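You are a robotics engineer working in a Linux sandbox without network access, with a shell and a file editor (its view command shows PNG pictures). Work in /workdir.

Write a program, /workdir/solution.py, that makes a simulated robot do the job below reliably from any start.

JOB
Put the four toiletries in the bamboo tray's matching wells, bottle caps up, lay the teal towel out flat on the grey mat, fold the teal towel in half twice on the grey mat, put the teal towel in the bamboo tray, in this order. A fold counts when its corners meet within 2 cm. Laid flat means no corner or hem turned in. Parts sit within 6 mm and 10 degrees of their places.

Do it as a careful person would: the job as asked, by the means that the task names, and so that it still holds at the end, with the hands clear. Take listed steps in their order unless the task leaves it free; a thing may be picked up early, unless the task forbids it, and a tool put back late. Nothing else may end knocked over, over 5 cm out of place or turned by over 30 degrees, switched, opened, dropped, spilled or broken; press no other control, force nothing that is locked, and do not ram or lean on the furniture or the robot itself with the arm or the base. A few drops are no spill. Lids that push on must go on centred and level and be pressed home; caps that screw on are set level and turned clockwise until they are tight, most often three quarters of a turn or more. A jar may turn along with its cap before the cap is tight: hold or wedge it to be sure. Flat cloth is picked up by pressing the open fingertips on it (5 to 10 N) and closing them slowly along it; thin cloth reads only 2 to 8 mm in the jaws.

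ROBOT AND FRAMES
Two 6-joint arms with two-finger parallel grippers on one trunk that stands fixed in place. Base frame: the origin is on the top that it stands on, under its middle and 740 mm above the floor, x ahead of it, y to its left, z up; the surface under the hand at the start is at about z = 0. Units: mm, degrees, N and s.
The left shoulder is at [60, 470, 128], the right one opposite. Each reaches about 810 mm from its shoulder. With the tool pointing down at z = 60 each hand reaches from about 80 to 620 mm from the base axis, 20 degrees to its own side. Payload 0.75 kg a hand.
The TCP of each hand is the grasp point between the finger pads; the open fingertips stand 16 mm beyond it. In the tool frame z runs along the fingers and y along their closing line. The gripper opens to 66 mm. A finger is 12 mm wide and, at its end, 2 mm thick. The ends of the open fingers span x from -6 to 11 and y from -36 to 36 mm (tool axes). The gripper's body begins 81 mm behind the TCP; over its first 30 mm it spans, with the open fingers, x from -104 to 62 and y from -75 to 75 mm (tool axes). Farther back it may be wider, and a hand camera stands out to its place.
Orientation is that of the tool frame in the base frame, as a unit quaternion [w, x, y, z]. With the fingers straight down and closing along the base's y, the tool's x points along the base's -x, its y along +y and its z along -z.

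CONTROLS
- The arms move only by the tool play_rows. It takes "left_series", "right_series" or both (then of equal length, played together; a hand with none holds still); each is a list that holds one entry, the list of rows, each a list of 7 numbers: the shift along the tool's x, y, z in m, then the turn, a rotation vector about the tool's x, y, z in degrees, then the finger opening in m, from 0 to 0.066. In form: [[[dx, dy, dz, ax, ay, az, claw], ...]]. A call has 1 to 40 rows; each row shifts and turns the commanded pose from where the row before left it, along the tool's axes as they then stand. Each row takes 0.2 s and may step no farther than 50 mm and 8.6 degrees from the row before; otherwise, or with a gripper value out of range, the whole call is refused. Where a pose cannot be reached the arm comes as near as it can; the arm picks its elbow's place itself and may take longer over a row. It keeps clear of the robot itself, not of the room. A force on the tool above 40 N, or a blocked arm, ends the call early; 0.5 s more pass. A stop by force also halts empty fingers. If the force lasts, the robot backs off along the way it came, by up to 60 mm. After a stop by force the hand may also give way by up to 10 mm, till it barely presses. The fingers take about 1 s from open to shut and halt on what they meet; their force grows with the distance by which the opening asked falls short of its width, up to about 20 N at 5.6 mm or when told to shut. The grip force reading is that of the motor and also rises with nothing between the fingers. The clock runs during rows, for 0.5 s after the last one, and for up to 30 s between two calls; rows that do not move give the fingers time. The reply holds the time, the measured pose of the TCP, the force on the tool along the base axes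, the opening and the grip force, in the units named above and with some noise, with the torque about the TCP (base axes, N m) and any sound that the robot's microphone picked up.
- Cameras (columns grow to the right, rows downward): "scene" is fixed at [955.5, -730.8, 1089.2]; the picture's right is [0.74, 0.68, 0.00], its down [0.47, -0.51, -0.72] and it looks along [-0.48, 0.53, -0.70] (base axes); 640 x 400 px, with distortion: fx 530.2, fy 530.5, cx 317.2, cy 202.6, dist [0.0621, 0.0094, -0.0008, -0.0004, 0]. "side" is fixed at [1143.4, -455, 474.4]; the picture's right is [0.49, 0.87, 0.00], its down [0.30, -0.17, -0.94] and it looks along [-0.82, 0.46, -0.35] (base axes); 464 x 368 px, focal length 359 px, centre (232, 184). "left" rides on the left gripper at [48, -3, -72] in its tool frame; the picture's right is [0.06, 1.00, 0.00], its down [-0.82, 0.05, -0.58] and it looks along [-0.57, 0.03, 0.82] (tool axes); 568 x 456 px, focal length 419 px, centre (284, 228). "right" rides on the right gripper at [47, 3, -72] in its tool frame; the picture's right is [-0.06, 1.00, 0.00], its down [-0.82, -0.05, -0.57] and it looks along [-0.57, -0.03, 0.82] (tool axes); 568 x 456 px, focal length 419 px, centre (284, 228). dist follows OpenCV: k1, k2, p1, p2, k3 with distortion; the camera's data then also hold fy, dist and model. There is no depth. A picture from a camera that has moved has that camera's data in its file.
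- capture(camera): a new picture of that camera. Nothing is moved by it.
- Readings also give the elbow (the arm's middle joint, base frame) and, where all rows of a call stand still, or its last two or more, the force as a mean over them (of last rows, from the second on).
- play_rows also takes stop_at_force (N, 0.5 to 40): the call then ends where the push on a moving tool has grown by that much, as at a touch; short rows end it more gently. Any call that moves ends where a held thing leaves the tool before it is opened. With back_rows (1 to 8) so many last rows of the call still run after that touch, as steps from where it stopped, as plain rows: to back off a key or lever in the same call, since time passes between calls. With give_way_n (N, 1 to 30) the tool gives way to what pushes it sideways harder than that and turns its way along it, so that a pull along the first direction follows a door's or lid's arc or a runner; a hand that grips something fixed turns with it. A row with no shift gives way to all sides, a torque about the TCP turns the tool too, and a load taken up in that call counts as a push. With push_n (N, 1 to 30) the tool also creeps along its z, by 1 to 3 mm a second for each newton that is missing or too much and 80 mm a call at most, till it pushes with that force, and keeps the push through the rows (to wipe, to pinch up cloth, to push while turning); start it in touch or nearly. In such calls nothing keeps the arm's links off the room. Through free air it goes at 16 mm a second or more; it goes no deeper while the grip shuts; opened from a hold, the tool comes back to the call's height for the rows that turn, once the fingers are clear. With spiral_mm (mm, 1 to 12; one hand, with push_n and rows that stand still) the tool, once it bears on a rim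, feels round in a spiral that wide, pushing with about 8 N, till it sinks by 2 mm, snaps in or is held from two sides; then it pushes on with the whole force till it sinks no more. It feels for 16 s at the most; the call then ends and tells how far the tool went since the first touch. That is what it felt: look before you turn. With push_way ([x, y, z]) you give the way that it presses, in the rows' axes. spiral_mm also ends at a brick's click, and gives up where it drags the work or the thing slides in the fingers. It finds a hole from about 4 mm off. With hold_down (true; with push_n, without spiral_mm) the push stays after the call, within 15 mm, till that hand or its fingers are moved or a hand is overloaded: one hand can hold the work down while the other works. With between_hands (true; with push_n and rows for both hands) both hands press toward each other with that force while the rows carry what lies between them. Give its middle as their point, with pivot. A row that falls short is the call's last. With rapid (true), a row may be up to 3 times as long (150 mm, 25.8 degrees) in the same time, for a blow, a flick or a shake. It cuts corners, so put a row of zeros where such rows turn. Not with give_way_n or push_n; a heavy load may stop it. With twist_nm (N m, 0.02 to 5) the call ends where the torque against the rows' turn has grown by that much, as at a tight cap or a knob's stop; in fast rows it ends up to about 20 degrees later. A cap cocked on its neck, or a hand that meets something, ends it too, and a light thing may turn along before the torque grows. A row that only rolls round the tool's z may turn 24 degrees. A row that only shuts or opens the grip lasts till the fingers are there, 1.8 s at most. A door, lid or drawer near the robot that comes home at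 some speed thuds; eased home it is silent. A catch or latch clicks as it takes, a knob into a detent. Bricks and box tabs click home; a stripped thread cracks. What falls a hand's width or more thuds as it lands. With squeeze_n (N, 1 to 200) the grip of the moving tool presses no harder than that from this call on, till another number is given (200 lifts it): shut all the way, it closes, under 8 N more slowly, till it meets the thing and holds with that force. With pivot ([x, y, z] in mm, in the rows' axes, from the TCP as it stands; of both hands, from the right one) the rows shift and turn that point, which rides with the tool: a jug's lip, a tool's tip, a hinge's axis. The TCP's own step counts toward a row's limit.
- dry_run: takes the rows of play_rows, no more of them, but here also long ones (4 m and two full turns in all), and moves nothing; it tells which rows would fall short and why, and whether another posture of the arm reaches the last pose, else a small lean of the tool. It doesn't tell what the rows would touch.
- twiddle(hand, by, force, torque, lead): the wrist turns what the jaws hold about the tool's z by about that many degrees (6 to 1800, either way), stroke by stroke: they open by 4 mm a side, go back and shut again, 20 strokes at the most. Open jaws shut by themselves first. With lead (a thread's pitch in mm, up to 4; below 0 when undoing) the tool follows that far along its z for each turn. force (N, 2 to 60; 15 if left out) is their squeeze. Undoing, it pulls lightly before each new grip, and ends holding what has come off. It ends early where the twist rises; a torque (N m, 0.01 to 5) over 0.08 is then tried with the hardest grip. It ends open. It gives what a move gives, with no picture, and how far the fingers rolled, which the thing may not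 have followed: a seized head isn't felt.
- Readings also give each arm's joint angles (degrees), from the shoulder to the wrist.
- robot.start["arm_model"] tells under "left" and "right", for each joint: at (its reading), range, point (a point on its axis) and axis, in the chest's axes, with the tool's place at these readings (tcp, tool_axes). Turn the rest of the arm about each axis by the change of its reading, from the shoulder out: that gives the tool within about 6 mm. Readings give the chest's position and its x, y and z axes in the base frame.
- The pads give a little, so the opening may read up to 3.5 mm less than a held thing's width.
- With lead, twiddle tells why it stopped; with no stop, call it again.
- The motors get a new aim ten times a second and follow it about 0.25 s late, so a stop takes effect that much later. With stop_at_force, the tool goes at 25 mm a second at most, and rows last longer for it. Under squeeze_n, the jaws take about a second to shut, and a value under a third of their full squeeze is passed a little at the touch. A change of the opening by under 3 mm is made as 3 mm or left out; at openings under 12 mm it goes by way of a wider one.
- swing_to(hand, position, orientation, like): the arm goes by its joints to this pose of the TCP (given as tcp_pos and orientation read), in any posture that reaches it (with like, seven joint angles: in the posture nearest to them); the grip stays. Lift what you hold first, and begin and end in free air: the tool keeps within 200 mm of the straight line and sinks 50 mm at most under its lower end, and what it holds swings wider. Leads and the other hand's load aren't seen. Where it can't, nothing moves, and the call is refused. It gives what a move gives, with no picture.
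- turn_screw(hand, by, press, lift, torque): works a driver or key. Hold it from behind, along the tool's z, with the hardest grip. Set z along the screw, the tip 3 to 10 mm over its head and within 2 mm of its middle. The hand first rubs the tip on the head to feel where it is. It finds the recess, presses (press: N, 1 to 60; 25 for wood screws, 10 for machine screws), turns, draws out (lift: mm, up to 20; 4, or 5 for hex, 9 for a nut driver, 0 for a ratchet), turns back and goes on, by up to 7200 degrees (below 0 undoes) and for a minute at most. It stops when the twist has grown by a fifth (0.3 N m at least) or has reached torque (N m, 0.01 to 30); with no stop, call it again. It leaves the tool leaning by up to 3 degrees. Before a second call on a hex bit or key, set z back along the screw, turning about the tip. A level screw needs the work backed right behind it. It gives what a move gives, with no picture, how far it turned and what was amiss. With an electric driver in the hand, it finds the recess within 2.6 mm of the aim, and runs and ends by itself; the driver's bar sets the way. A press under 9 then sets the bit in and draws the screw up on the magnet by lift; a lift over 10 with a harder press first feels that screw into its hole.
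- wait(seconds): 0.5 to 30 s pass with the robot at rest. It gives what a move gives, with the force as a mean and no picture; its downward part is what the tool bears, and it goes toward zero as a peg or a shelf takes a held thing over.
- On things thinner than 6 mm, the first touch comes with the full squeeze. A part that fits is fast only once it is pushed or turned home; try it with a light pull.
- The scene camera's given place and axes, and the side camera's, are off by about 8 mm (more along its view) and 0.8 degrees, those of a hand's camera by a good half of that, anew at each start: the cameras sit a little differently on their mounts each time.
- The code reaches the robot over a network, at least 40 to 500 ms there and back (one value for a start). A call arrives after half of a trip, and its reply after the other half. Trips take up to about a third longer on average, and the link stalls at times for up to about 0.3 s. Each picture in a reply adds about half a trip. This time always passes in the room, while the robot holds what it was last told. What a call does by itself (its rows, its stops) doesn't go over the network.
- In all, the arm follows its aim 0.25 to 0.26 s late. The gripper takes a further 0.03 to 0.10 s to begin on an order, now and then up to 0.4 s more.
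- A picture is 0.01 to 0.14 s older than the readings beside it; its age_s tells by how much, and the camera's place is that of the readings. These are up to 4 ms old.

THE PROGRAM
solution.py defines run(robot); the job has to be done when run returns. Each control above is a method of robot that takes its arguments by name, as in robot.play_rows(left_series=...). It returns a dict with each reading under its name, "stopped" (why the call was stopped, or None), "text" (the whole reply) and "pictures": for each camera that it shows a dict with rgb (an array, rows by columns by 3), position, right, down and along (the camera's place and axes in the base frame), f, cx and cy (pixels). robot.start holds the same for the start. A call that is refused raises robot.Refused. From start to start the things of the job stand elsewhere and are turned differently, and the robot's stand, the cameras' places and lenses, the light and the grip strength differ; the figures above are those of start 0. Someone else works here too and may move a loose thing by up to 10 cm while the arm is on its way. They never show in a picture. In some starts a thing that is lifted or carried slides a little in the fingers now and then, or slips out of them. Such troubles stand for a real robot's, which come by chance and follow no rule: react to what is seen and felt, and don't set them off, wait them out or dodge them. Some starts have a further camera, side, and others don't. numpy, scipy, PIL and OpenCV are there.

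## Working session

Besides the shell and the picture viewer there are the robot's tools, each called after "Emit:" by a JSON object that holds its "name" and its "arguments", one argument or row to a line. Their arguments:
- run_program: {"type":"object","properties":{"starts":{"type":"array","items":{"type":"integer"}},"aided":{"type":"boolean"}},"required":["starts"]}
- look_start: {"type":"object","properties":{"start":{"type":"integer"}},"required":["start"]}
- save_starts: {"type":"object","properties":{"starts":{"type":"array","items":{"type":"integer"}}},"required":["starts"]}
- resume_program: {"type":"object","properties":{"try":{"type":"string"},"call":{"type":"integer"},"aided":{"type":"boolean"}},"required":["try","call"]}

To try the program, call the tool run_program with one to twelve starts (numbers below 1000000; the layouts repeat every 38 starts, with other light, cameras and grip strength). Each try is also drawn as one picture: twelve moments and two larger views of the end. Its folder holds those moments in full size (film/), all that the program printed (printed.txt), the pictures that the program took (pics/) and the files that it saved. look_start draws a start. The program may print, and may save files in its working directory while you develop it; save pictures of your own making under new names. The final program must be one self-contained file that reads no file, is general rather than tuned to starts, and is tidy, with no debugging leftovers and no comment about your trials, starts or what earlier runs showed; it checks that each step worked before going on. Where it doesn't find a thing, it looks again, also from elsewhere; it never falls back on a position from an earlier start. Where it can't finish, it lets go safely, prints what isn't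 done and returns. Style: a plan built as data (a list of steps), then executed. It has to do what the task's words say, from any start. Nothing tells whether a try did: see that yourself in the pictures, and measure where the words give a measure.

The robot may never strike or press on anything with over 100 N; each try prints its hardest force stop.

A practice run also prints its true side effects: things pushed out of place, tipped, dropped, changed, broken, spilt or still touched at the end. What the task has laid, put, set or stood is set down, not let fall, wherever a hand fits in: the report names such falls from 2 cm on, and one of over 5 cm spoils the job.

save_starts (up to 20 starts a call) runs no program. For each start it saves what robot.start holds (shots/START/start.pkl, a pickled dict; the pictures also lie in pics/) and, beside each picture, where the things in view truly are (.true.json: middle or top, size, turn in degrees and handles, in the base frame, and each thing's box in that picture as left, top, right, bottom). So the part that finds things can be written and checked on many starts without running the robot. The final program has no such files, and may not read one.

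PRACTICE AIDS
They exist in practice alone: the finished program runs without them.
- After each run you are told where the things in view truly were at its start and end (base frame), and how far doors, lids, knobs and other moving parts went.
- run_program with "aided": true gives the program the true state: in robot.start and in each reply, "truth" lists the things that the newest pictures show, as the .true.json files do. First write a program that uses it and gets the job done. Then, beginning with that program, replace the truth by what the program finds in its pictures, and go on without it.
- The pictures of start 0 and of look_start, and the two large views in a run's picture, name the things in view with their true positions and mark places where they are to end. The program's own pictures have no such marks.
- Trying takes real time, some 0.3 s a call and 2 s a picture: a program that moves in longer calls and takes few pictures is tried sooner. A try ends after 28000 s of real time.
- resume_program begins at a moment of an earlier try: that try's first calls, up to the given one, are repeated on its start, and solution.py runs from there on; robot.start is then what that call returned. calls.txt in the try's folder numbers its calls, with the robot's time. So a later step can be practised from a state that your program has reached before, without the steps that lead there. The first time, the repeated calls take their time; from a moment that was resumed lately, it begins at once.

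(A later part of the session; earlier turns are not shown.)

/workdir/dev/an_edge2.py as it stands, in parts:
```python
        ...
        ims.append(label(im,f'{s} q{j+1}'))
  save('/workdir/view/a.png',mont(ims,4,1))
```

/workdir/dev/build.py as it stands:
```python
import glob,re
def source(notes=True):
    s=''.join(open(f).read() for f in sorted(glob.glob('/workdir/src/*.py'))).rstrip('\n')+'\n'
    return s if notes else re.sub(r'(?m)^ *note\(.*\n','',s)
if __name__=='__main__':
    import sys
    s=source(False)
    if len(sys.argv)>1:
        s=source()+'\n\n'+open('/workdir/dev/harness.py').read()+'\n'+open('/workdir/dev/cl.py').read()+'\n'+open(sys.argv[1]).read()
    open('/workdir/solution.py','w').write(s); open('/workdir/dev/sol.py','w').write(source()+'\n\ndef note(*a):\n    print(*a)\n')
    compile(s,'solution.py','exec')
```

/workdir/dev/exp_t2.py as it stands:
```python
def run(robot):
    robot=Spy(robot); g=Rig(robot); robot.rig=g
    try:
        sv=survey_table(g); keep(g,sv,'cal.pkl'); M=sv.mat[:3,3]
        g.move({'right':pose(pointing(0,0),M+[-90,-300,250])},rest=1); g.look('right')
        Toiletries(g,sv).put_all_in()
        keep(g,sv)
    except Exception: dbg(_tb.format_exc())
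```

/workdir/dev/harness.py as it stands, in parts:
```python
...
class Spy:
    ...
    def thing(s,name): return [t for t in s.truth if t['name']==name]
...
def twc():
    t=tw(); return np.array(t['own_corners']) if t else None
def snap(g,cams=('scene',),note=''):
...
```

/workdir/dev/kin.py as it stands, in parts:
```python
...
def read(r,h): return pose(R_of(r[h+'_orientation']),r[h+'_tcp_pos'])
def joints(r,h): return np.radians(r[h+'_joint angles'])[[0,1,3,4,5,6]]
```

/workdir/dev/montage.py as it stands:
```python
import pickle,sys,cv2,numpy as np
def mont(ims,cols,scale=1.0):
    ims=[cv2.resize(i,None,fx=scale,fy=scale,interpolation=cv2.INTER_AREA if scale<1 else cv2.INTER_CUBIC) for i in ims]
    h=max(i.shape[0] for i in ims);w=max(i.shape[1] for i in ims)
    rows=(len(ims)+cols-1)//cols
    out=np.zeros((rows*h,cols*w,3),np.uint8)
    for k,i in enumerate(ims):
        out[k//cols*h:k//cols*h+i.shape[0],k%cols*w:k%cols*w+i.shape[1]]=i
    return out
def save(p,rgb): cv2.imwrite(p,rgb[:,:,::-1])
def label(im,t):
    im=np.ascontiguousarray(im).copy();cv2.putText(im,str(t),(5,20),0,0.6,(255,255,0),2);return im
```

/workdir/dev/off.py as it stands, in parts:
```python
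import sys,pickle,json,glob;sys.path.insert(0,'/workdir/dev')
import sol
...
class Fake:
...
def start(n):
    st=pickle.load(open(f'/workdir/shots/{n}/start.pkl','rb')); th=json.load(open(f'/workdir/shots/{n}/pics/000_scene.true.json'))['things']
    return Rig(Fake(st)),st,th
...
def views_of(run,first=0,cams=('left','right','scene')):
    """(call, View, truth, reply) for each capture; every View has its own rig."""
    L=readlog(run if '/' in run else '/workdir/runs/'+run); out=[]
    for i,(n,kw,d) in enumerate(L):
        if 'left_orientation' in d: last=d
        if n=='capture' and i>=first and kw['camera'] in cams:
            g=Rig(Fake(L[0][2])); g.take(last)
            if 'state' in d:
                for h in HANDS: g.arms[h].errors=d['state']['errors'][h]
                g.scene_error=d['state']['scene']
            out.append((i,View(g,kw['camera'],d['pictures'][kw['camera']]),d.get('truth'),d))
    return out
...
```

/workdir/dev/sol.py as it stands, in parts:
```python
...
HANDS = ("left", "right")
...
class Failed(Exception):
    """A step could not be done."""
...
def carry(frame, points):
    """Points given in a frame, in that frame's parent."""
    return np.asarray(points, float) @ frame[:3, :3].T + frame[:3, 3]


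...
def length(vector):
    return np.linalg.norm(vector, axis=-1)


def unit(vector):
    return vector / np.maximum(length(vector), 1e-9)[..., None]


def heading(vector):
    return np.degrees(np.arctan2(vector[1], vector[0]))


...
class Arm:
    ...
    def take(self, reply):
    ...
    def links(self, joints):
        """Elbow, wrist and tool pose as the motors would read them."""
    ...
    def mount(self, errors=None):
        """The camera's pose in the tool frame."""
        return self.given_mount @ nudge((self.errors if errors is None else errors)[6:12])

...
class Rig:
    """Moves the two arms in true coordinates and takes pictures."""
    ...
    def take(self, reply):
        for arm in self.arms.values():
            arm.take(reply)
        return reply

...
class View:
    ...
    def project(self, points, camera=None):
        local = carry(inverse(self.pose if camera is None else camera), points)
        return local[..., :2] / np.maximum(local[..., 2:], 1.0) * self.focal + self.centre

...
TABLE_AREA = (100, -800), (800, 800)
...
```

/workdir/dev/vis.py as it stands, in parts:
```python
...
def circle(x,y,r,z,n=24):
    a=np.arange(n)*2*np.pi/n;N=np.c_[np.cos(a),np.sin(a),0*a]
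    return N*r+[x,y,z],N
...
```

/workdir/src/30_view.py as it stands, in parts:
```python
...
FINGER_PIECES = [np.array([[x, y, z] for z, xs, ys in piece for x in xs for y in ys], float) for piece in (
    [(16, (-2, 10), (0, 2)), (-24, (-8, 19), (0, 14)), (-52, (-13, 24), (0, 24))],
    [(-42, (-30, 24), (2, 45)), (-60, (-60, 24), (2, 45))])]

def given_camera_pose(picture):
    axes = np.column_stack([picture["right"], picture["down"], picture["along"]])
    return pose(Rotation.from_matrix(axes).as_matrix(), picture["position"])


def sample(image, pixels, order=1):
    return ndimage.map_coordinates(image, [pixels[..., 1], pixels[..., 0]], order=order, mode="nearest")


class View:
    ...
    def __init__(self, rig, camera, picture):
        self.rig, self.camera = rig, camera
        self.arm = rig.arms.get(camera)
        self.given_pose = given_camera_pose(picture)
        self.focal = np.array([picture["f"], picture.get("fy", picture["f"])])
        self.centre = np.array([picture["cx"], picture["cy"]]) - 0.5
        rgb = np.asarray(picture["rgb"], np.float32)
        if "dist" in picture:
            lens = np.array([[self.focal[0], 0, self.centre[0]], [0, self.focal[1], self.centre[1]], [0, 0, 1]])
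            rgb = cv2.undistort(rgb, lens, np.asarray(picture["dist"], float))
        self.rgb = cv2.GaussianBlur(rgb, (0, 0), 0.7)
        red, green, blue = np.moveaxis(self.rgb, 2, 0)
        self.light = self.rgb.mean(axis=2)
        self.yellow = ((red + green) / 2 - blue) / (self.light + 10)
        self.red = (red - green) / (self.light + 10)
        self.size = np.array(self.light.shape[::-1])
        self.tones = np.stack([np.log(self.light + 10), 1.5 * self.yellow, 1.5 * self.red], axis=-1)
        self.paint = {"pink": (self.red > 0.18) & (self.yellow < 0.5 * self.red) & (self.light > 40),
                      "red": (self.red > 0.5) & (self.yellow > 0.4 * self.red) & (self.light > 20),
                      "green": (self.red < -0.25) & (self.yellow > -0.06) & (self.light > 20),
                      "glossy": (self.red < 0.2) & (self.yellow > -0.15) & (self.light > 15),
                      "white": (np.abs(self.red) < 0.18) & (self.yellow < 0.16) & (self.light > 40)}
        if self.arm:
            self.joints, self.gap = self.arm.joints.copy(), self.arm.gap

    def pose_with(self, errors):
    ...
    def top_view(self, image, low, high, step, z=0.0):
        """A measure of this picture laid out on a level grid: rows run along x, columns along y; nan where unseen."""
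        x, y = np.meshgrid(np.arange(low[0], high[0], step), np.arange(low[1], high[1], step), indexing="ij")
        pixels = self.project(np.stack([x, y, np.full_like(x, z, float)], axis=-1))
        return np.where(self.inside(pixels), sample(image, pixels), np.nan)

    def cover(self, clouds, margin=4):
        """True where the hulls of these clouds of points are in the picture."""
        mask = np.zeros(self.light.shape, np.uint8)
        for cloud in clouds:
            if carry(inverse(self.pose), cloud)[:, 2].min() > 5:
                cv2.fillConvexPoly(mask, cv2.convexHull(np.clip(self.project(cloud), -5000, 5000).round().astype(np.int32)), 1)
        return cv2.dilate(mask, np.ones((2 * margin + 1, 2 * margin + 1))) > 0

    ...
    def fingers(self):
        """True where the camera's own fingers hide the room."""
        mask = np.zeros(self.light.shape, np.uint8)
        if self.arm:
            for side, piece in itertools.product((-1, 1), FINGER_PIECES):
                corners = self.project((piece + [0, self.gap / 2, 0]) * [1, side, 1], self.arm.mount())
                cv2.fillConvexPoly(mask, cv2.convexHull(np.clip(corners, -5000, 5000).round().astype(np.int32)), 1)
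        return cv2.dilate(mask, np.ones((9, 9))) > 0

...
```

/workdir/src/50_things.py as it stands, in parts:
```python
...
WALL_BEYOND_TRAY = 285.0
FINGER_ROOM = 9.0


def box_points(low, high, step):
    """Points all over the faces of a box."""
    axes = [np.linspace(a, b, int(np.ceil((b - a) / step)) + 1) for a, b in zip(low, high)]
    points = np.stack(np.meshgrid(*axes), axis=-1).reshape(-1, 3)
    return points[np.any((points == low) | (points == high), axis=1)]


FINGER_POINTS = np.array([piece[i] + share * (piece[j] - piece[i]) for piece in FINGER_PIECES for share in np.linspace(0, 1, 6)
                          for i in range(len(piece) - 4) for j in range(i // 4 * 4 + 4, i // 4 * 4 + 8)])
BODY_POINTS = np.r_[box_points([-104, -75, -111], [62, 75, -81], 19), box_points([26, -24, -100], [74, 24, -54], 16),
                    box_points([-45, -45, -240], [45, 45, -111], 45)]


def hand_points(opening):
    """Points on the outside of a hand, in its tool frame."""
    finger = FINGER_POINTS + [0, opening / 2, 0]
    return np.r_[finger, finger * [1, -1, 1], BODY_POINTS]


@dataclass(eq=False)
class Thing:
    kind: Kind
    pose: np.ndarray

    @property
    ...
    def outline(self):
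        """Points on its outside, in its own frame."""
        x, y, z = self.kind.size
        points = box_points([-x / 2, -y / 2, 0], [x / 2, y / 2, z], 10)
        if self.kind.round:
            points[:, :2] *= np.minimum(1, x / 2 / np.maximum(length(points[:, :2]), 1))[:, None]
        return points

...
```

```bash
cd /workdir && for f in c2 c3 c4 c5 c6 f1 f2; do echo "# $f"; cat dev/exp_$f.py; done; ls runs | grep -v -E '02[34]' | tr '\n' ' '; python3 - <<'E'
import pickle,numpy as np
np.set_printoptions(precision=2,suppress=True)
P=np.array([np.r_[(p:=pickle.load(open(f'/workdir/shots/{n}/start.pkl','rb'))['pictures']['scene'])['position'],p['along'],p['f']] for n in range(38)])
print(P.min(0),P.max(0))
E
```

```text
# c2
def run(robot):
    robot=Spy(robot); g,sv,_=restore(robot,'/workdir/runs/008_start0/state.pkl'); M=sv.mat[:3,3]
    snap(g)
    C=twc(); ctr=np.array(tw()['centre']); c=C[3]; d=unit(at_height(ctr-c,0))
    p=at_height(c+d*32,1); R=pinch_rot(g,'right',p,heading(-d))
    pinch(g,{'right':(p,R)},opening=36,push=4,pics=('right',)); snap(g,('right',))
    go(g,{'right':[([450,-250,250],R),([400,-50,480],pointing(45,0)),([400,20,510],pointing(45,0))]},rest=3); st(g,'right'); snap(g,('scene','side'))
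    go(g,{'right':[([400,-100,400],pointing(45,0)),([400,-300,150],pointing(-45,0)),([400,-430,60],pointing(-90,0)),([400,-480,40],pointing(-90,0))]},rest=1); snap(g,('scene','side'))
    go(g,{'left':[([330,60,220],pointing(0,-10))]},rest=1); snap(g,('left',))
    keep(g,sv)
# c3
def run(robot):
    robot=Spy(robot); g,sv,_=restore(robot,'/workdir/runs/010_start0/state.pkl'); M=sv.mat[:3,3]
    snap(g)
    C=twc(); c=C[1]; d=unit(at_height(C[3]-c,0))
    p=at_height(c+d*30,3); R=pinch_rot(g,'left',p,heading(-d))
    pinch(g,{'left':(p,R)},opening=40,push=7,pics=('left',)); snap(g,('left',))
    Rr=g.arms['right'].pose[:3,:3]; 
    L=pointing(90,0); Rr=pointing(-90,0)
    go(g,{'right':[([380,-380,200],Rr),([330,-245,300],Rr)],'left':[([370,0,200],L),([330,185,300],L)]},rest=2); snap(g,('scene','side'))
    go(g,{'right':[([300,-245,200],Rr),([400,-245,100],Rr),([520,-245,30],Rr)],'left':[([300,185,200],L),([400,185,100],L),([520,185,30],L)]},rest=1); snap(g,('scene','side'))
    keep(g,sv)
# c4
def run(robot):
    robot=Spy(robot); g,sv,_=restore(robot,'/workdir/runs/011_start0/state.pkl'); M=sv.mat[:3,3]
    go(g,{h:[(at_height(g.arms[h].tip[:3,3],8)+[-10,0,0],g.arms[h].pose[:3,:3])] for h in HANDS},speed=60)
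    release(g,HANDS,up=100); snap(g,('left','right'))
    C=twc(); S={}
    for h,i in (('right',3),('left',0)):
        d=bis(C,i) if i==0 else unit(at_height(C[1]-C[3],0)+[-100,0,0]); p=at_height(C[i]+d*32,1); S[h]=(p,rot_for(g,h,p,heading(d)))
    pinch(g,S,opening=36,push=7,pics=('left','right')); snap(g,('left','right'))
    L=pointing(-45,0); Rr=pointing(45,0); w=178; y=M[1]; x0=M[0]-145+22
    go(g,{'right':[([480,y-w-20,200],Rr),([520,y-w,330],Rr)],'left':[([400,y+w-40,200],L),([520,y+w,330],L)]},rest=3); snap(g,('scene','side'))
    way=[(520,270),(400,170),(x0+60,50),(x0,15)]
    go(g,{'right':[([x,y-w,z],Rr) for x,z in way],'left':[([x,y+w,z],L) for x,z in way]},rest=1); snap(g,('scene','side'))
    keep(g,sv,'held.pkl')
    release(g,HANDS,up=100); snap(g,('left','right'))
    overview(g,M)
    keep(g,sv)
# c5
def run(robot):
    robot=Spy(robot); g,sv,_=restore(robot,'/workdir/runs/013_start0/state.pkl'); M=sv.mat[:3,3]
    go(g,{'left':[(M+[0,170,170],pointing(-45,-10))],'right':[(M+[0,-170,170],pointing(45,-10))]},speed=200,rest=1); snap(g,('left','right'))
    C=twc(); S={}
    for h,i in (('right',2),('left',1)):
        d=bis(C,i); p=at_height(C[i]+d*32,1); S[h]=(p,rot_for(g,h,p,heading(-d)))
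    pinch(g,S,opening=36,push=7,pics=('left','right')); snap(g,('left','right'))
    L=pointing(45,0); Rr=pointing(-45,0); w=181; y=M[1]; x1=M[0]+140-22
    way=[(400,150),(300,290),(170,290)]
    go(g,{'right':[([x,y-w,z],Rr) for x,z in way],'left':[([x,y+w,z],L) for x,z in way]},rest=3); snap(g,('scene','side'))
    way=[(180,255),(x1-60,35),(x1,8)]
    go(g,{'right':[([x,y-w,z],Rr) for x,z in way],'left':[([x,y+w,z],L) for x,z in way]},rest=1); snap(g,('scene','side'))
    keep(g,sv,'held.pkl')
    release(g,HANDS,up=100); snap(g,('left','right'))
    overview(g,M)
    keep(g,sv)
# c6
def run(robot):
    robot=Spy(robot); g,sv,_=restore(robot,'/workdir/runs/013_start0/state.pkl'); M=sv.mat[:3,3]
    snap(g); C=twc(); S={}
    for h,i in (('right',2),('left',1)):
        d=bis(C,i); p=at_height(C[i]+d*37,1); S[h]=(p,rot_for(g,h,p,heading(-d)))
    pinch(g,S)
    L=pointing(45,0); Rr=pointing(-45,0); w=178; y=M[1]; x1=M[0]+140-26
    way=[(400,150),(300,290),(170,290)]
    go(g,{'right':[([x,y-w,z],Rr) for x,z in way],'left':[([x,y+w,z],L) for x,z in way]},rest=3); snap(g,('side',))
    way=[(180,255),(x1-60,35),(x1,8)]
    go(g,{'right':[([x,y-w,z],Rr) for x,z in way],'left':[([x,y+w,z],L) for x,z in way]},rest=1); snap(g,('side',))
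    release(g,HANDS,up=100); snap(g,('scene',))
    keep(g,sv,'flat.pkl')
    C=twc(); S={}; E={}
    for h,i,j in (('right',2,3),('left',1,0)):
        d=bis(C,i); p=at_height(C[i]+d*37,1); S[h]=(p,rot_for(g,h,p,heading(-d))); E[h]=at_height(C[j]+bis(C,j)*37,0)
    pinch(g,S)
    ways={}
    for h in HANDS:
        a=S[h][0]; b=E[h]; y0=45 if h=='left' else -45; y1=y0 if h=='left' else -135
        ways[h]=[(at_height(a+(b-a)*s,z),turn([0,-25*s,0])@pointing(y0+(y1-y0)*s)) for s,z in ((0.15,65),(0.5,100),(0.85,65),(1,22))]
    go(g,ways,speed=100,rest=1); snap(g,('side','scene','left','right'))
    keep(g,sv,'foldheld.pkl')
    release(g,HANDS,up=100); snap(g,('left','right'))
    overview(g,M)
    keep(g,sv)
# f1
def run(robot):
    robot=Spy(robot); g,sv,_=restore(robot,'/workdir/runs/016_start0/flat.pkl'); M=sv.mat[:3,3]
    snap(g); C=twc(); S={}; P={'left':(1,0,2,15,44),'right':(2,3,1,10,40)}
    for h,(i,j,k,c,o) in P.items():
        u=unit(at_height(C[j]-C[i],0)); v=unit(at_height(C[k]-C[i],0))
        p=at_height(C[i]+u*c+v*18,1); S[h]=(p,rot_for(g,h,p,heading(v)))
    pinch(g,S,opening={h:P[h][4] for h in P}); snap(g,('left','right'))
    C=twc(); ways={}
    for h,(i,j,k,c,o) in P.items():
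        u=unit(at_height(C[i]-C[j],0)); v=unit(at_height(C[3-j]-C[j],0))
        a=g.arms[h].tip[:3,3]; b=C[j]+u*(c+o/2-8)+v*18; R=S[h][1]
        ways[h]=[(at_height(a+(b-a)*s,z),turn([0,-20*s,0])@R) for s,z in ((0.15,65),(0.5,95),(0.8,65),(1,22))]
    go(g,{h:w[:3] for h,w in ways.items()},speed=100,rest=1); snap(g,('side','left','right'))
    go(g,{h:w[3:] for h,w in ways.items()},speed=60,rest=1); snap(g,('side','left','right'))
    for h in HANDS: st(g,h)
    keep(g,sv,'foldheld.pkl')
    g.grip({h:40 for h in HANDS},0.4); snap(g,('left','right'))
    go(g,{h:[(g.arms[h].tip[:3,3]+[-15,0,35],g.arms[h].pose[:3,:3])] for h in HANDS},speed=60);  snap(g,('left','right'))
    go(g,{h:[(g.arms[h].tip[:3,3]+[0,0,80],g.arms[h].pose[:3,:3])] for h in HANDS},speed=100)
    snap(g,('scene','side'))
    keep(g,sv)
# f2
def run(robot):
    robot=Spy(robot); g,sv,_=restore(robot,'/workdir/runs/018_start0/state.pkl'); M=sv.mat[:3,3]
    go(g,{'left':[([250,330,200],pointing(-45,0))]},speed=200)
    snap(g); C=twc(); h='right'; c,o=17,48
    v=unit(at_height(C[0]-C[3],0)); u=np.cross(v,UP)   # v along strip, u to far side
    p=at_height(C[3]+u*66+v*c,3); R0=pointing(heading(u)); R=turn(7*u)@R0
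    pinch(g,{h:(p,R)},opening=o); snap(g,('right',))
    a=g.arms[h].tip[:3,3]; a=at_height(a-v*110,25)
    go(g,{h:[(a,R)]},speed=80,rest=1); snap(g,('scene',))
    C=twc(); b=(C[0]+C[1])/2+u*66-v*(c+o/2-8)
    way=[(at_height(a+(b-a)*s,z),turn((7-20*s)*u)@R0) for s,z in ((0.1,80),(0.3,135),(0.5,150),(0.7,125),(0.87,75),(1,30))]
    go(g,{h:way[:5]},speed=100,rest=1); snap(g,('side','right'))
    go(g,{h:way[5:]},speed=60,rest=1); snap(g,('side','right')); st(g,h)
    keep(g,sv,'foldheld.pkl')
    g.grip({h:44},0.4); snap(g,('right',))
    go(g,{h:[(g.arms[h].tip[:3,3]+v*18+[0,0,35],g.arms[h].pose[:3,:3])]},speed=60)
    go(g,{h:[(g.arms[h].tip[:3,3]+[0,-60,100],g.arms[h].pose[:3,:3]),([300,-330,200],pointing(0))]},speed=150)
    snap(g,('scene','side'))
    keep(g,sv,'folded.pkl')
    h='left'; C=twc(); c,o=22,60; E=C.mean(0)
    p=at_height(E+u*66-v*c,5); R=turn(-9*u)@R0
    pinch(g,{h:(p,R)},opening=o,pics=('left',)); snap(g,('left',))
    B=carry(sv.tray,[0,31,0]); R1=pointing(90)
    a=g.arms[h].tip[:3,3]
    go(g,{h:[(a-v*40+[0,0,110],R0),(a-v*90+[0,0,270],R0),(B+[100,-60,290],R1),(B+[112,0,220],R1)]},speed=100,rest=3); snap(g,('side','scene'))
    keep(g,sv,'hang.pkl')
    go(g,{h:[(B+[105,0,178],R1),(B+[-20,0,65],turn([0,-15,0])@R1),(B+[-68,0,32],turn([0,-20,0])@R1)]},speed=70,rest=1); snap(g,('left','side','scene'))
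    g.grip({h:50},0.4); snap(g,('left',))
    go(g,{h:[(g.arms[h].tip[:3,3]+[-15,0,35],g.arms[h].pose[:3,:3]),(B+[0,-40,200],pointing(90,-15))]},speed=80); snap(g,('left','scene'))
    keep(g,sv)
003_start0 004_start0 004_start4 004_start7 005_start1 005_start5 005_start8 006_start0 007_start0 008_start0 009_start0 010_start0 011_start0 012_start0 013_start0 014_start0 015_start0 016_start0 017_start0 018_start0 019_start0 020_start0 021_start0 022_start0 022_start12 022_start24 022_start28 022_start33 022_start5 022_start7 022_start8 [ 706.8  -730.8   662.5    -0.79   -0.38   -0.85  338.7 ] [1447.9   575.4  1128.8    -0.39    0.58   -0.52  530.2 ]
```

```bash
cd /workdir && cat > /tmp/a.py <<'E'
import sys; sys.path.insert(0,'/workdir/dev')
from off import *
ims=[]
for run in sorted(glob.glob('/workdir/runs/024_*')):
    i,v,t,d=views_of(run,22,('right',))[0]
    im=np.clip(v.rgb*1.3,0,255).astype(np.uint8).copy()
    tw=[x for x in t if 'towel' in x['name']]
    if tw:
        for k,p in enumerate(v.project(np.array(tw[0]['own_corners'])+0.0)): cv2.putText(im,str(k),(int(p[0])-5,int(p[1])+5),0,0.7,(255,0,0),2)
    ims.append(label(im,f'{run[-7:]} {i}'))
save('/workdir/view/a.png',mont(ims,4,0.62))
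print(tw)
E
python3 /tmp/a.py 2>&1 | cut -c1-1200
```

```text
[{'name': 'teal towel', 'centre': [414.0, -422.0, 20.0], 'corners': [[443.0, -513.0, 4.0], [548.0, -373.0, 3.0], [358.0, -302.0, 3.0], [294.0, -427.0, 18.0]], 'top_z': 67.0, 'own_corners': [[439.0, -445.0, 2.0], [372.0, -528.0, 14.0], [358.0, -302.0, 3.0], [548.0, -373.0, 3.0]], 'lies_open': 0.33}]
```

View /workdir/view/a.png

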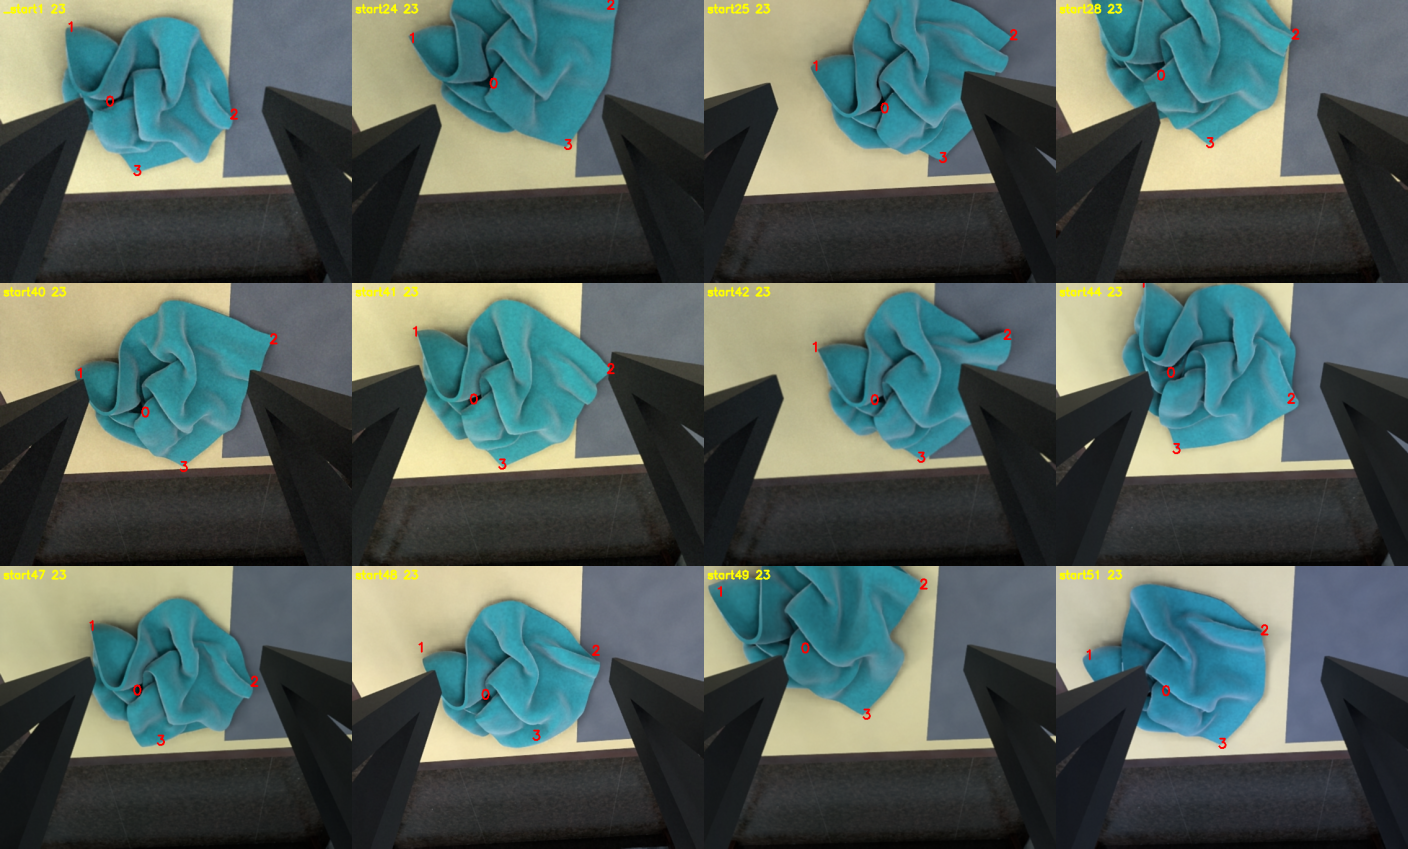

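```bash
cd /workdir && python3 - <<'E'
p='src/30_view.py'; s=open(p).read()
s=s.replace("""        if self.arm:
            self.joints, self.gap = self.arm.joints.copy(), self.arm.gap
""","""        self.limbs = [cloud for arm in rig.arms.values() if arm is not self.arm for cloud in limb_points(arm)]
        if self.arm:
            self.joints, self.gap = self.arm.joints.copy(), self.arm.gap
""")
s=s.replace('''def given_camera_pose(picture):''','''def box_points(low, high, step):
    """Points all over the faces of a box."""
    axes = [np.linspace(a, b, int(np.ceil((b - a) / step)) + 1) for a, b in zip(low, high)]
    points = np.stack(np.meshgrid(*axes), axis=-1).reshape(-1, 3)
    return points[np.any((points == low) | (points == high), axis=1)]


def finger_pieces(gap):
    """The convex pieces of both fingers, in the tool frame."""
    return [(piece + [0, gap / 2, 0]) * [1, side, 1] for side in (-1, 1) for piece in FINGER_PIECES]


BODY_PIECES = [box_points([-104, -75, -111], [62, 75, -81], 19), box_points([26, -24, -100], [74, 24, -54], 16),
               box_points([-45, -45, -240], [45, 45, -111], 45)]


def limb_points(arm):
    """Clouds of points whose hulls hold an arm."""
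    elbow, wrist, _ = arm.links(arm.joints)
    ball = box_points([-55] * 3, [55] * 3, 110)
    return [carry(arm.pose, piece) for piece in finger_pieces(arm.gap) + BODY_PIECES] + [np.r_[ball + elbow, ball + end] for end in (wrist, arm.shoulder)]


def given_camera_pose(picture):''')
s=s.replace("""            for side, piece in itertools.product((-1, 1), FINGER_PIECES):
                corners = self.project((piece + [0, self.gap / 2, 0]) * [1, side, 1], self.arm.mount())
""","""            for piece in finger_pieces(self.gap):
                corners = self.project(piece, self.arm.mount())
""")
open(p,'w').write(s)
p='src/50_things.py'; s=open(p).read()
a=s.index('def box_points'); b=s.index('FINGER_POINTS =')
s=s[:a]+s[b:]
a=s.index('BODY_POINTS ='); b=s.index('def hand_points')
s=s[:a]+'BODY_POINTS = np.concatenate(BODY_PIECES)\n\n\n'+s[b:]
s=s.replace("FINGER_ROOM = 9.0\n\n\nFINGER_POINTS","FINGER_ROOM = 9.0\nFINGER_POINTS")
open(p,'w').write(s)
E
cat > src/70_see_towel.py <<'E'


# ---------------------------------------------------------------- the towel in pictures

TOWEL_SIZE = np.array([280.0, 410.0])
LAYER = 4.0
CELL = 2.0


@dataclass(eq=False)
class Corner:
    """A convex corner of an outline: where its two edges meet, their directions from there, and how far short the cloth ends."""
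    point: np.ndarray
    edges: np.ndarray
    blunt: float

    @property
    def inward(self):
        return unit(self.edges.sum(axis=0))

    @property
    def angle(self):
        return np.degrees(np.arccos(np.clip(self.edges[0] @ self.edges[1], -1, 1)))

    @property
    def square(self):
        return 65 < self.angle < 115 and self.blunt < 8


class Outline:
    """The outline of the towel on a level, as far as all of some views agree on it."""

    def __init__(self, views, z=LAYER / 2, things=()):
        layers = []
        for view in views:
            hidden = view.fingers | view.cover(view.limbs + [carry(thing.pose, thing.outline()) for thing in things])
            teal = -view.red * (view.yellow < 0.1)
            layers.append(view.top_view(np.where(hidden & (teal < 0.45), np.nan, teal), *TABLE_AREA, CELL, z))
        teal = np.fmin.reduce(layers)
        nearest = ndimage.distance_transform_edt(np.isnan(teal), return_distances=False, return_indices=True)
        mask = cv2.morphologyEx((teal[tuple(nearest)] > 0.28).astype(np.uint8), cv2.MORPH_CLOSE, np.ones((3, 3)))
        ring = max(cv2.findContours(mask, cv2.RETR_EXTERNAL, cv2.CHAIN_APPROX_NONE)[0], key=cv2.contourArea, default=np.zeros((1, 1, 2), np.int32))
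        self.area = cv2.contourArea(ring) * CELL ** 2
        if self.area < 4000:
            raise Failed("the towel is not in sight")
        cells = ndimage.gaussian_filter1d(ring[:, 0, ::-1].astype(float), 0.8, axis=0, mode="wrap")
        run = np.r_[0, np.cumsum(length(np.roll(cells, -1, axis=0) - cells))]
        cells = np.column_stack([np.interp(np.arange(0, run[-1]), run[:-1], column, period=run[-1]) for column in cells.T])
        self.points = np.column_stack([TABLE_AREA[0] + CELL * cells, np.zeros(len(cells))])
        self.seen = sample(ndimage.binary_dilation(np.isnan(teal)) * 1.0, cells[:, ::-1]) < 0.5
        moments = cv2.moments(self.points[:, :2].astype(np.float32))
        self.middle = np.array([moments["m10"], moments["m01"], 0]) / moments["m00"]

    def depth(self, point):
        """How far inside the outline a point lies."""
        return cv2.pointPolygonTest(self.points[:, :2].astype(np.float32), (float(point[0]), float(point[1])), True)

    def corner_at(self, index, reach):
        """The corner that the outline makes within a reach to either side of one of its points."""
        sides = [self.points.take(index + way * np.arange(4, int(reach / CELL)), axis=0, mode="wrap") for way in (-1, 1)]
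        edges = np.array([unit(np.polyfit(np.arange(len(side)), side, 1)[0]) for side in sides])
        middles = [side.mean(axis=0) for side in sides]
        point = middles[0] + edges[0] * np.linalg.lstsq((edges * [[1], [-1]]).T, middles[1] - middles[0], rcond=0.05)[0][0]
        blunt = max(0.0, -self.depth(point))
        return Corner(point if blunt < 6 else self.points[index], edges, blunt)

    def corners(self, reach=45.0, widest=130.0):
        """All corners that were in sight, the sharpest first."""
        span = int(0.6 * reach / CELL)
        before, after = (unit(np.roll(self.points, way * span, axis=0) - self.points) for way in (1, -1))
        angles = np.degrees(np.arctan2(np.cross(after, before)[:, 2], np.sum(before * after, axis=1))) % 360
        peaks = np.flatnonzero((angles == ndimage.minimum_filter1d(angles, 2 * span + 1, mode="wrap")) & (angles < widest) & self.seen)
        return sorted((self.corner_at(index, reach) for index in peaks), key=lambda corner: corner.angle)

    def quad(self):
        """The near right, far right, far left and near left corner, if it is four-sided; also how far it strays from their sides."""
        box = cv2.boxPoints(cv2.minAreaRect(self.points[:, :2].astype(np.float32)))
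        box = sorted(box, key=lambda point: heading(point - box.mean(axis=0)))
        corners = [self.corner_at(np.argmin(length(self.points[:, :2] - point)), 60) for point in box]
        polygon = np.float32([corner.point[:2] for corner in corners])
        return corners, max(abs(cv2.pointPolygonTest(polygon, point[:2].tolist(), True)) for point in self.points[self.seen])
E
python3 dev/build.py dev/exp_t2.py
cat > dev/chk_towel.py <<'E'
import sys,time; sys.path.insert(0,'/workdir/dev')
from off import *
def towel_of(t):
    x=[x for x in t or [] if 'towel' in x['name']]; return x[0] if x else None
def groups(run,first=0):
    out=[]
    for v in views_of(run,first):
        if out and v[0]-out[-1][-1][0]<=2 and np.allclose(v[1].rig.arms['left'].joints,out[-1][-1][1].rig.arms['left'].joints) and np.allclose(v[1].rig.arms['right'].joints,out[-1][-1][1].rig.arms['right'].joints): out[-1].append(v)
        else: out.append([v])
    return out
LO,HI=np.array([100,-620]),np.array([680,520])
def top(views,o=None,t=None,txt='',lo=LO,hi=HI,step=2.0,z=2):
    ims=[]
    for v in views:
        ims.append(np.stack([v.top_view(np.where(v.fingers,np.nan,v.rgb[...,k]),lo,hi,step,z) for k in range(3)],-1))
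    im=ims[0]
    for m in ims[1:]: im=np.where(np.isnan(im),m,im)
    im=np.ascontiguousarray(np.clip(np.nan_to_num(im)*1.3,0,255).astype(np.uint8)[::-1,::-1])
    def px(p): return (int(round(im.shape[1]-1-(p[1]-lo[1])/step)),int(round(im.shape[0]-1-(p[0]-lo[0])/step)))
    if o is not None:
        for p,s in zip(o.points,o.seen): cv2.circle(im,px(p),0,(255,255,0) if s else (255,0,255),-1)
        for c in o.corners():
            cv2.line(im,px(c.point),px(c.point+37*c.inward),(255,255,255) if c.square else (255,128,0),1)
    if t:
        for k,p in enumerate(t['own_corners']): cv2.circle(im,px(p),2,(255,0,0),-1); cv2.putText(im,str(k),px(p),0,0.45,(255,60,60),1)
    return label(im,txt)
if __name__=='__main__':
    ims=[]
    for run in sys.argv[1:]:
        for G in groups(run):
            if not any(v[1].camera=='scene' for v in G): continue
            vs=sorted([v[1] for v in G],key=lambda v:v.camera!='scene'); t=[towel_of(v[2]) for v in G if towel_of(v[2])]; t=t[0] if t else None
            if not t or t['top_z']>90: continue
            t0=time.time(); o=Outline(vs); q,fl=o.quad()
            print(run,G[0][0],len(vs),'open',t['lies_open'],'area',round(o.area/280/410,3),'stray',round(fl,1),[(round(c.angle),round(c.blunt,1),round(min(length(np.array(t['own_corners'])[:,:2]-c.point[:2])))) for c in q],round(time.time()-t0,2))
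            ims.append(top(vs,o,t,f'{run[:3]} {G[0][0]}',hi=np.array([640,300])))
    save('/workdir/view/a.png',mont(ims[:15],3,1.0))
E
python3 dev/chk_towel.py 010_start0 011_start0 013_start0 016_start0 021_start0
```

```text
Traceback (most recent call last):
  File "/workdir/dev/chk_towel.py", line 30, in <module>
    for G in groups(run):
             ~~~~~~^^^^^
  File "/workdir/dev/chk_towel.py", line 7, in groups
    for v in views_of(run,first):
             ~~~~~~~~^^^^^^^^^^^
  File "/workdir/dev/off.py", line 27, in views_of
    g=Rig(Fake(L[0][2])); g.take(last)
  File "/workdir/dev/sol.py", line 271, in __init__
    self.arms = {hand: Arm(hand, robot.start) for hand in HANDS}
                       ~~~^^^^^^^^^^^^^^^^^^^
  File "/workdir/dev/sol.py", line 132, in __init__
    self.given_mount = inverse(self.read_pose) @ given_camera_pose(start["pictures"][hand])
                                                                   ~~~~~~~~~~~~~~~~~^^^^^^
KeyError: 'left'
```

```bash
cd /workdir && python3 - <<'E'
p='dev/off.py'; s=open(p).read()
s=s.replace("""out=[]
    for i,(n,kw,d) in enumerate(L):""","""out=[]; st0=L[0][2]
    if not all(h in st0.get('pictures',{}) for h in HANDS):
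        n0=run.split('start')[-1]; first_run=sorted(glob.glob(f'/workdir/runs/*_start{n0}/log.pkl'))
        st0=next(s for s in (pickle.load(open(f,'rb'))[2] for f in first_run) if all(h in s.get('pictures',{}) for h in HANDS))
    for i,(n,kw,d) in enumerate(L):""")
s=s.replace("g=Rig(Fake(L[0][2]))","g=Rig(Fake(st0))")
open(p,'w').write(s)
E
python3 dev/chk_towel.py 010_start0 011_start0 013_start0 016_start0 021_start0
```

```text
010_start0 2 1 open 0.33 area 0.335 stray 47.5 [(93, 7.9, 107), (140, 0.7, 62), (92, 2.8, 6), (111, 0.2, 13)] 0.05
010_start0 15 1 open 0.49 area 0.646 stray 112.2 [(143, 1.3, 109), (175, 2.8, 8), (76, 9.9, 49), (68, 11.9, 13)] 0.03
011_start0 2 1 open 0.49 area 0.646 stray 108.3 [(142, 1.5, 109), (168, 2.2, 44), (75, 10.5, 49), (68, 12.2, 13)] 0.03
011_start0 15 1 open 0.54 area 0.828 stray 41.5 [(77, 3.4, 142), (91, 9.0, 13), (174, 0.9, 95), (39, 10.3, 72)] 0.03
013_start0 21 1 open 0.84 area 1.049 stray 63.6 [(149, 0.8, 72), (93, 5.4, 4), (97, 3.3, 3), (74, 3.0, 86)] 0.05
013_start0 28 1 open 0.91 area 0.956 stray 46.4 [(85, 4.3, 4), (105, 4.0, 7), (89, 5.1, 7), (85, 1.9, 3)] 0.04
016_start0 2 1 open 0.91 area 0.956 stray 44.8 [(86, 4.2, 4), (105, 4.0, 7), (90, 5.6, 7), (84, 2.7, 3)] 0.03
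016_start0 21 1 open 0.97 area 1.352 stray 62.1 [(164, 0.0, 162), (81, 4.7, 4), (70, 9.7, 3), (164, 0.1, 112)] 0.03
016_start0 36 3 open 0.39 area 0.413 stray 33.3 [(110, 0.5, 3), (125, 3.5, 88), (87, 8.0, 63), (89, 3.2, 6)] 0.08
016_start0 44 1 open 0.44 area 0.464 stray 26.2 [(90, 4.6, 16), (128, 4.8, 117), (90, 6.6, 75), (140, 0.7, 43)] 0.03
021_start0 3 1 open 0.51 area 0.537 stray 6.6 [(86, 7.4, 10), (96, 4.1, 131), (86, 6.9, 131), (86, 2.7, 15)] 0.05
021_start0 12 1 open 0.48 area 0.582 stray 39.8 [(160, 3.8, 102), (91, 7.8, 85), (89, 6.1, 135), (86, 2.8, 13)] 0.03
021_start0 23 1 open 0.26 area 0.293 stray 37.0 [(75, 12.7, 187), (93, 5.0, 225), (141, 0.0, 134), (93, 3.1, 18)] 0.03
021_start0 38 2 open 0.23 area 0.33 stray 51.0 [(147, 0.5, 131), (85, 6.4, 162), (96, 7.4, 219), (62, 0.0, 224)] 0.06
021_start0 44 2 open 0.26 area 0.257 stray 17.9 [(91, 1.5, 19), (86, 5.7, 188), (84, 2.2, 236), (44, 16.6, 166)] 0.06
```

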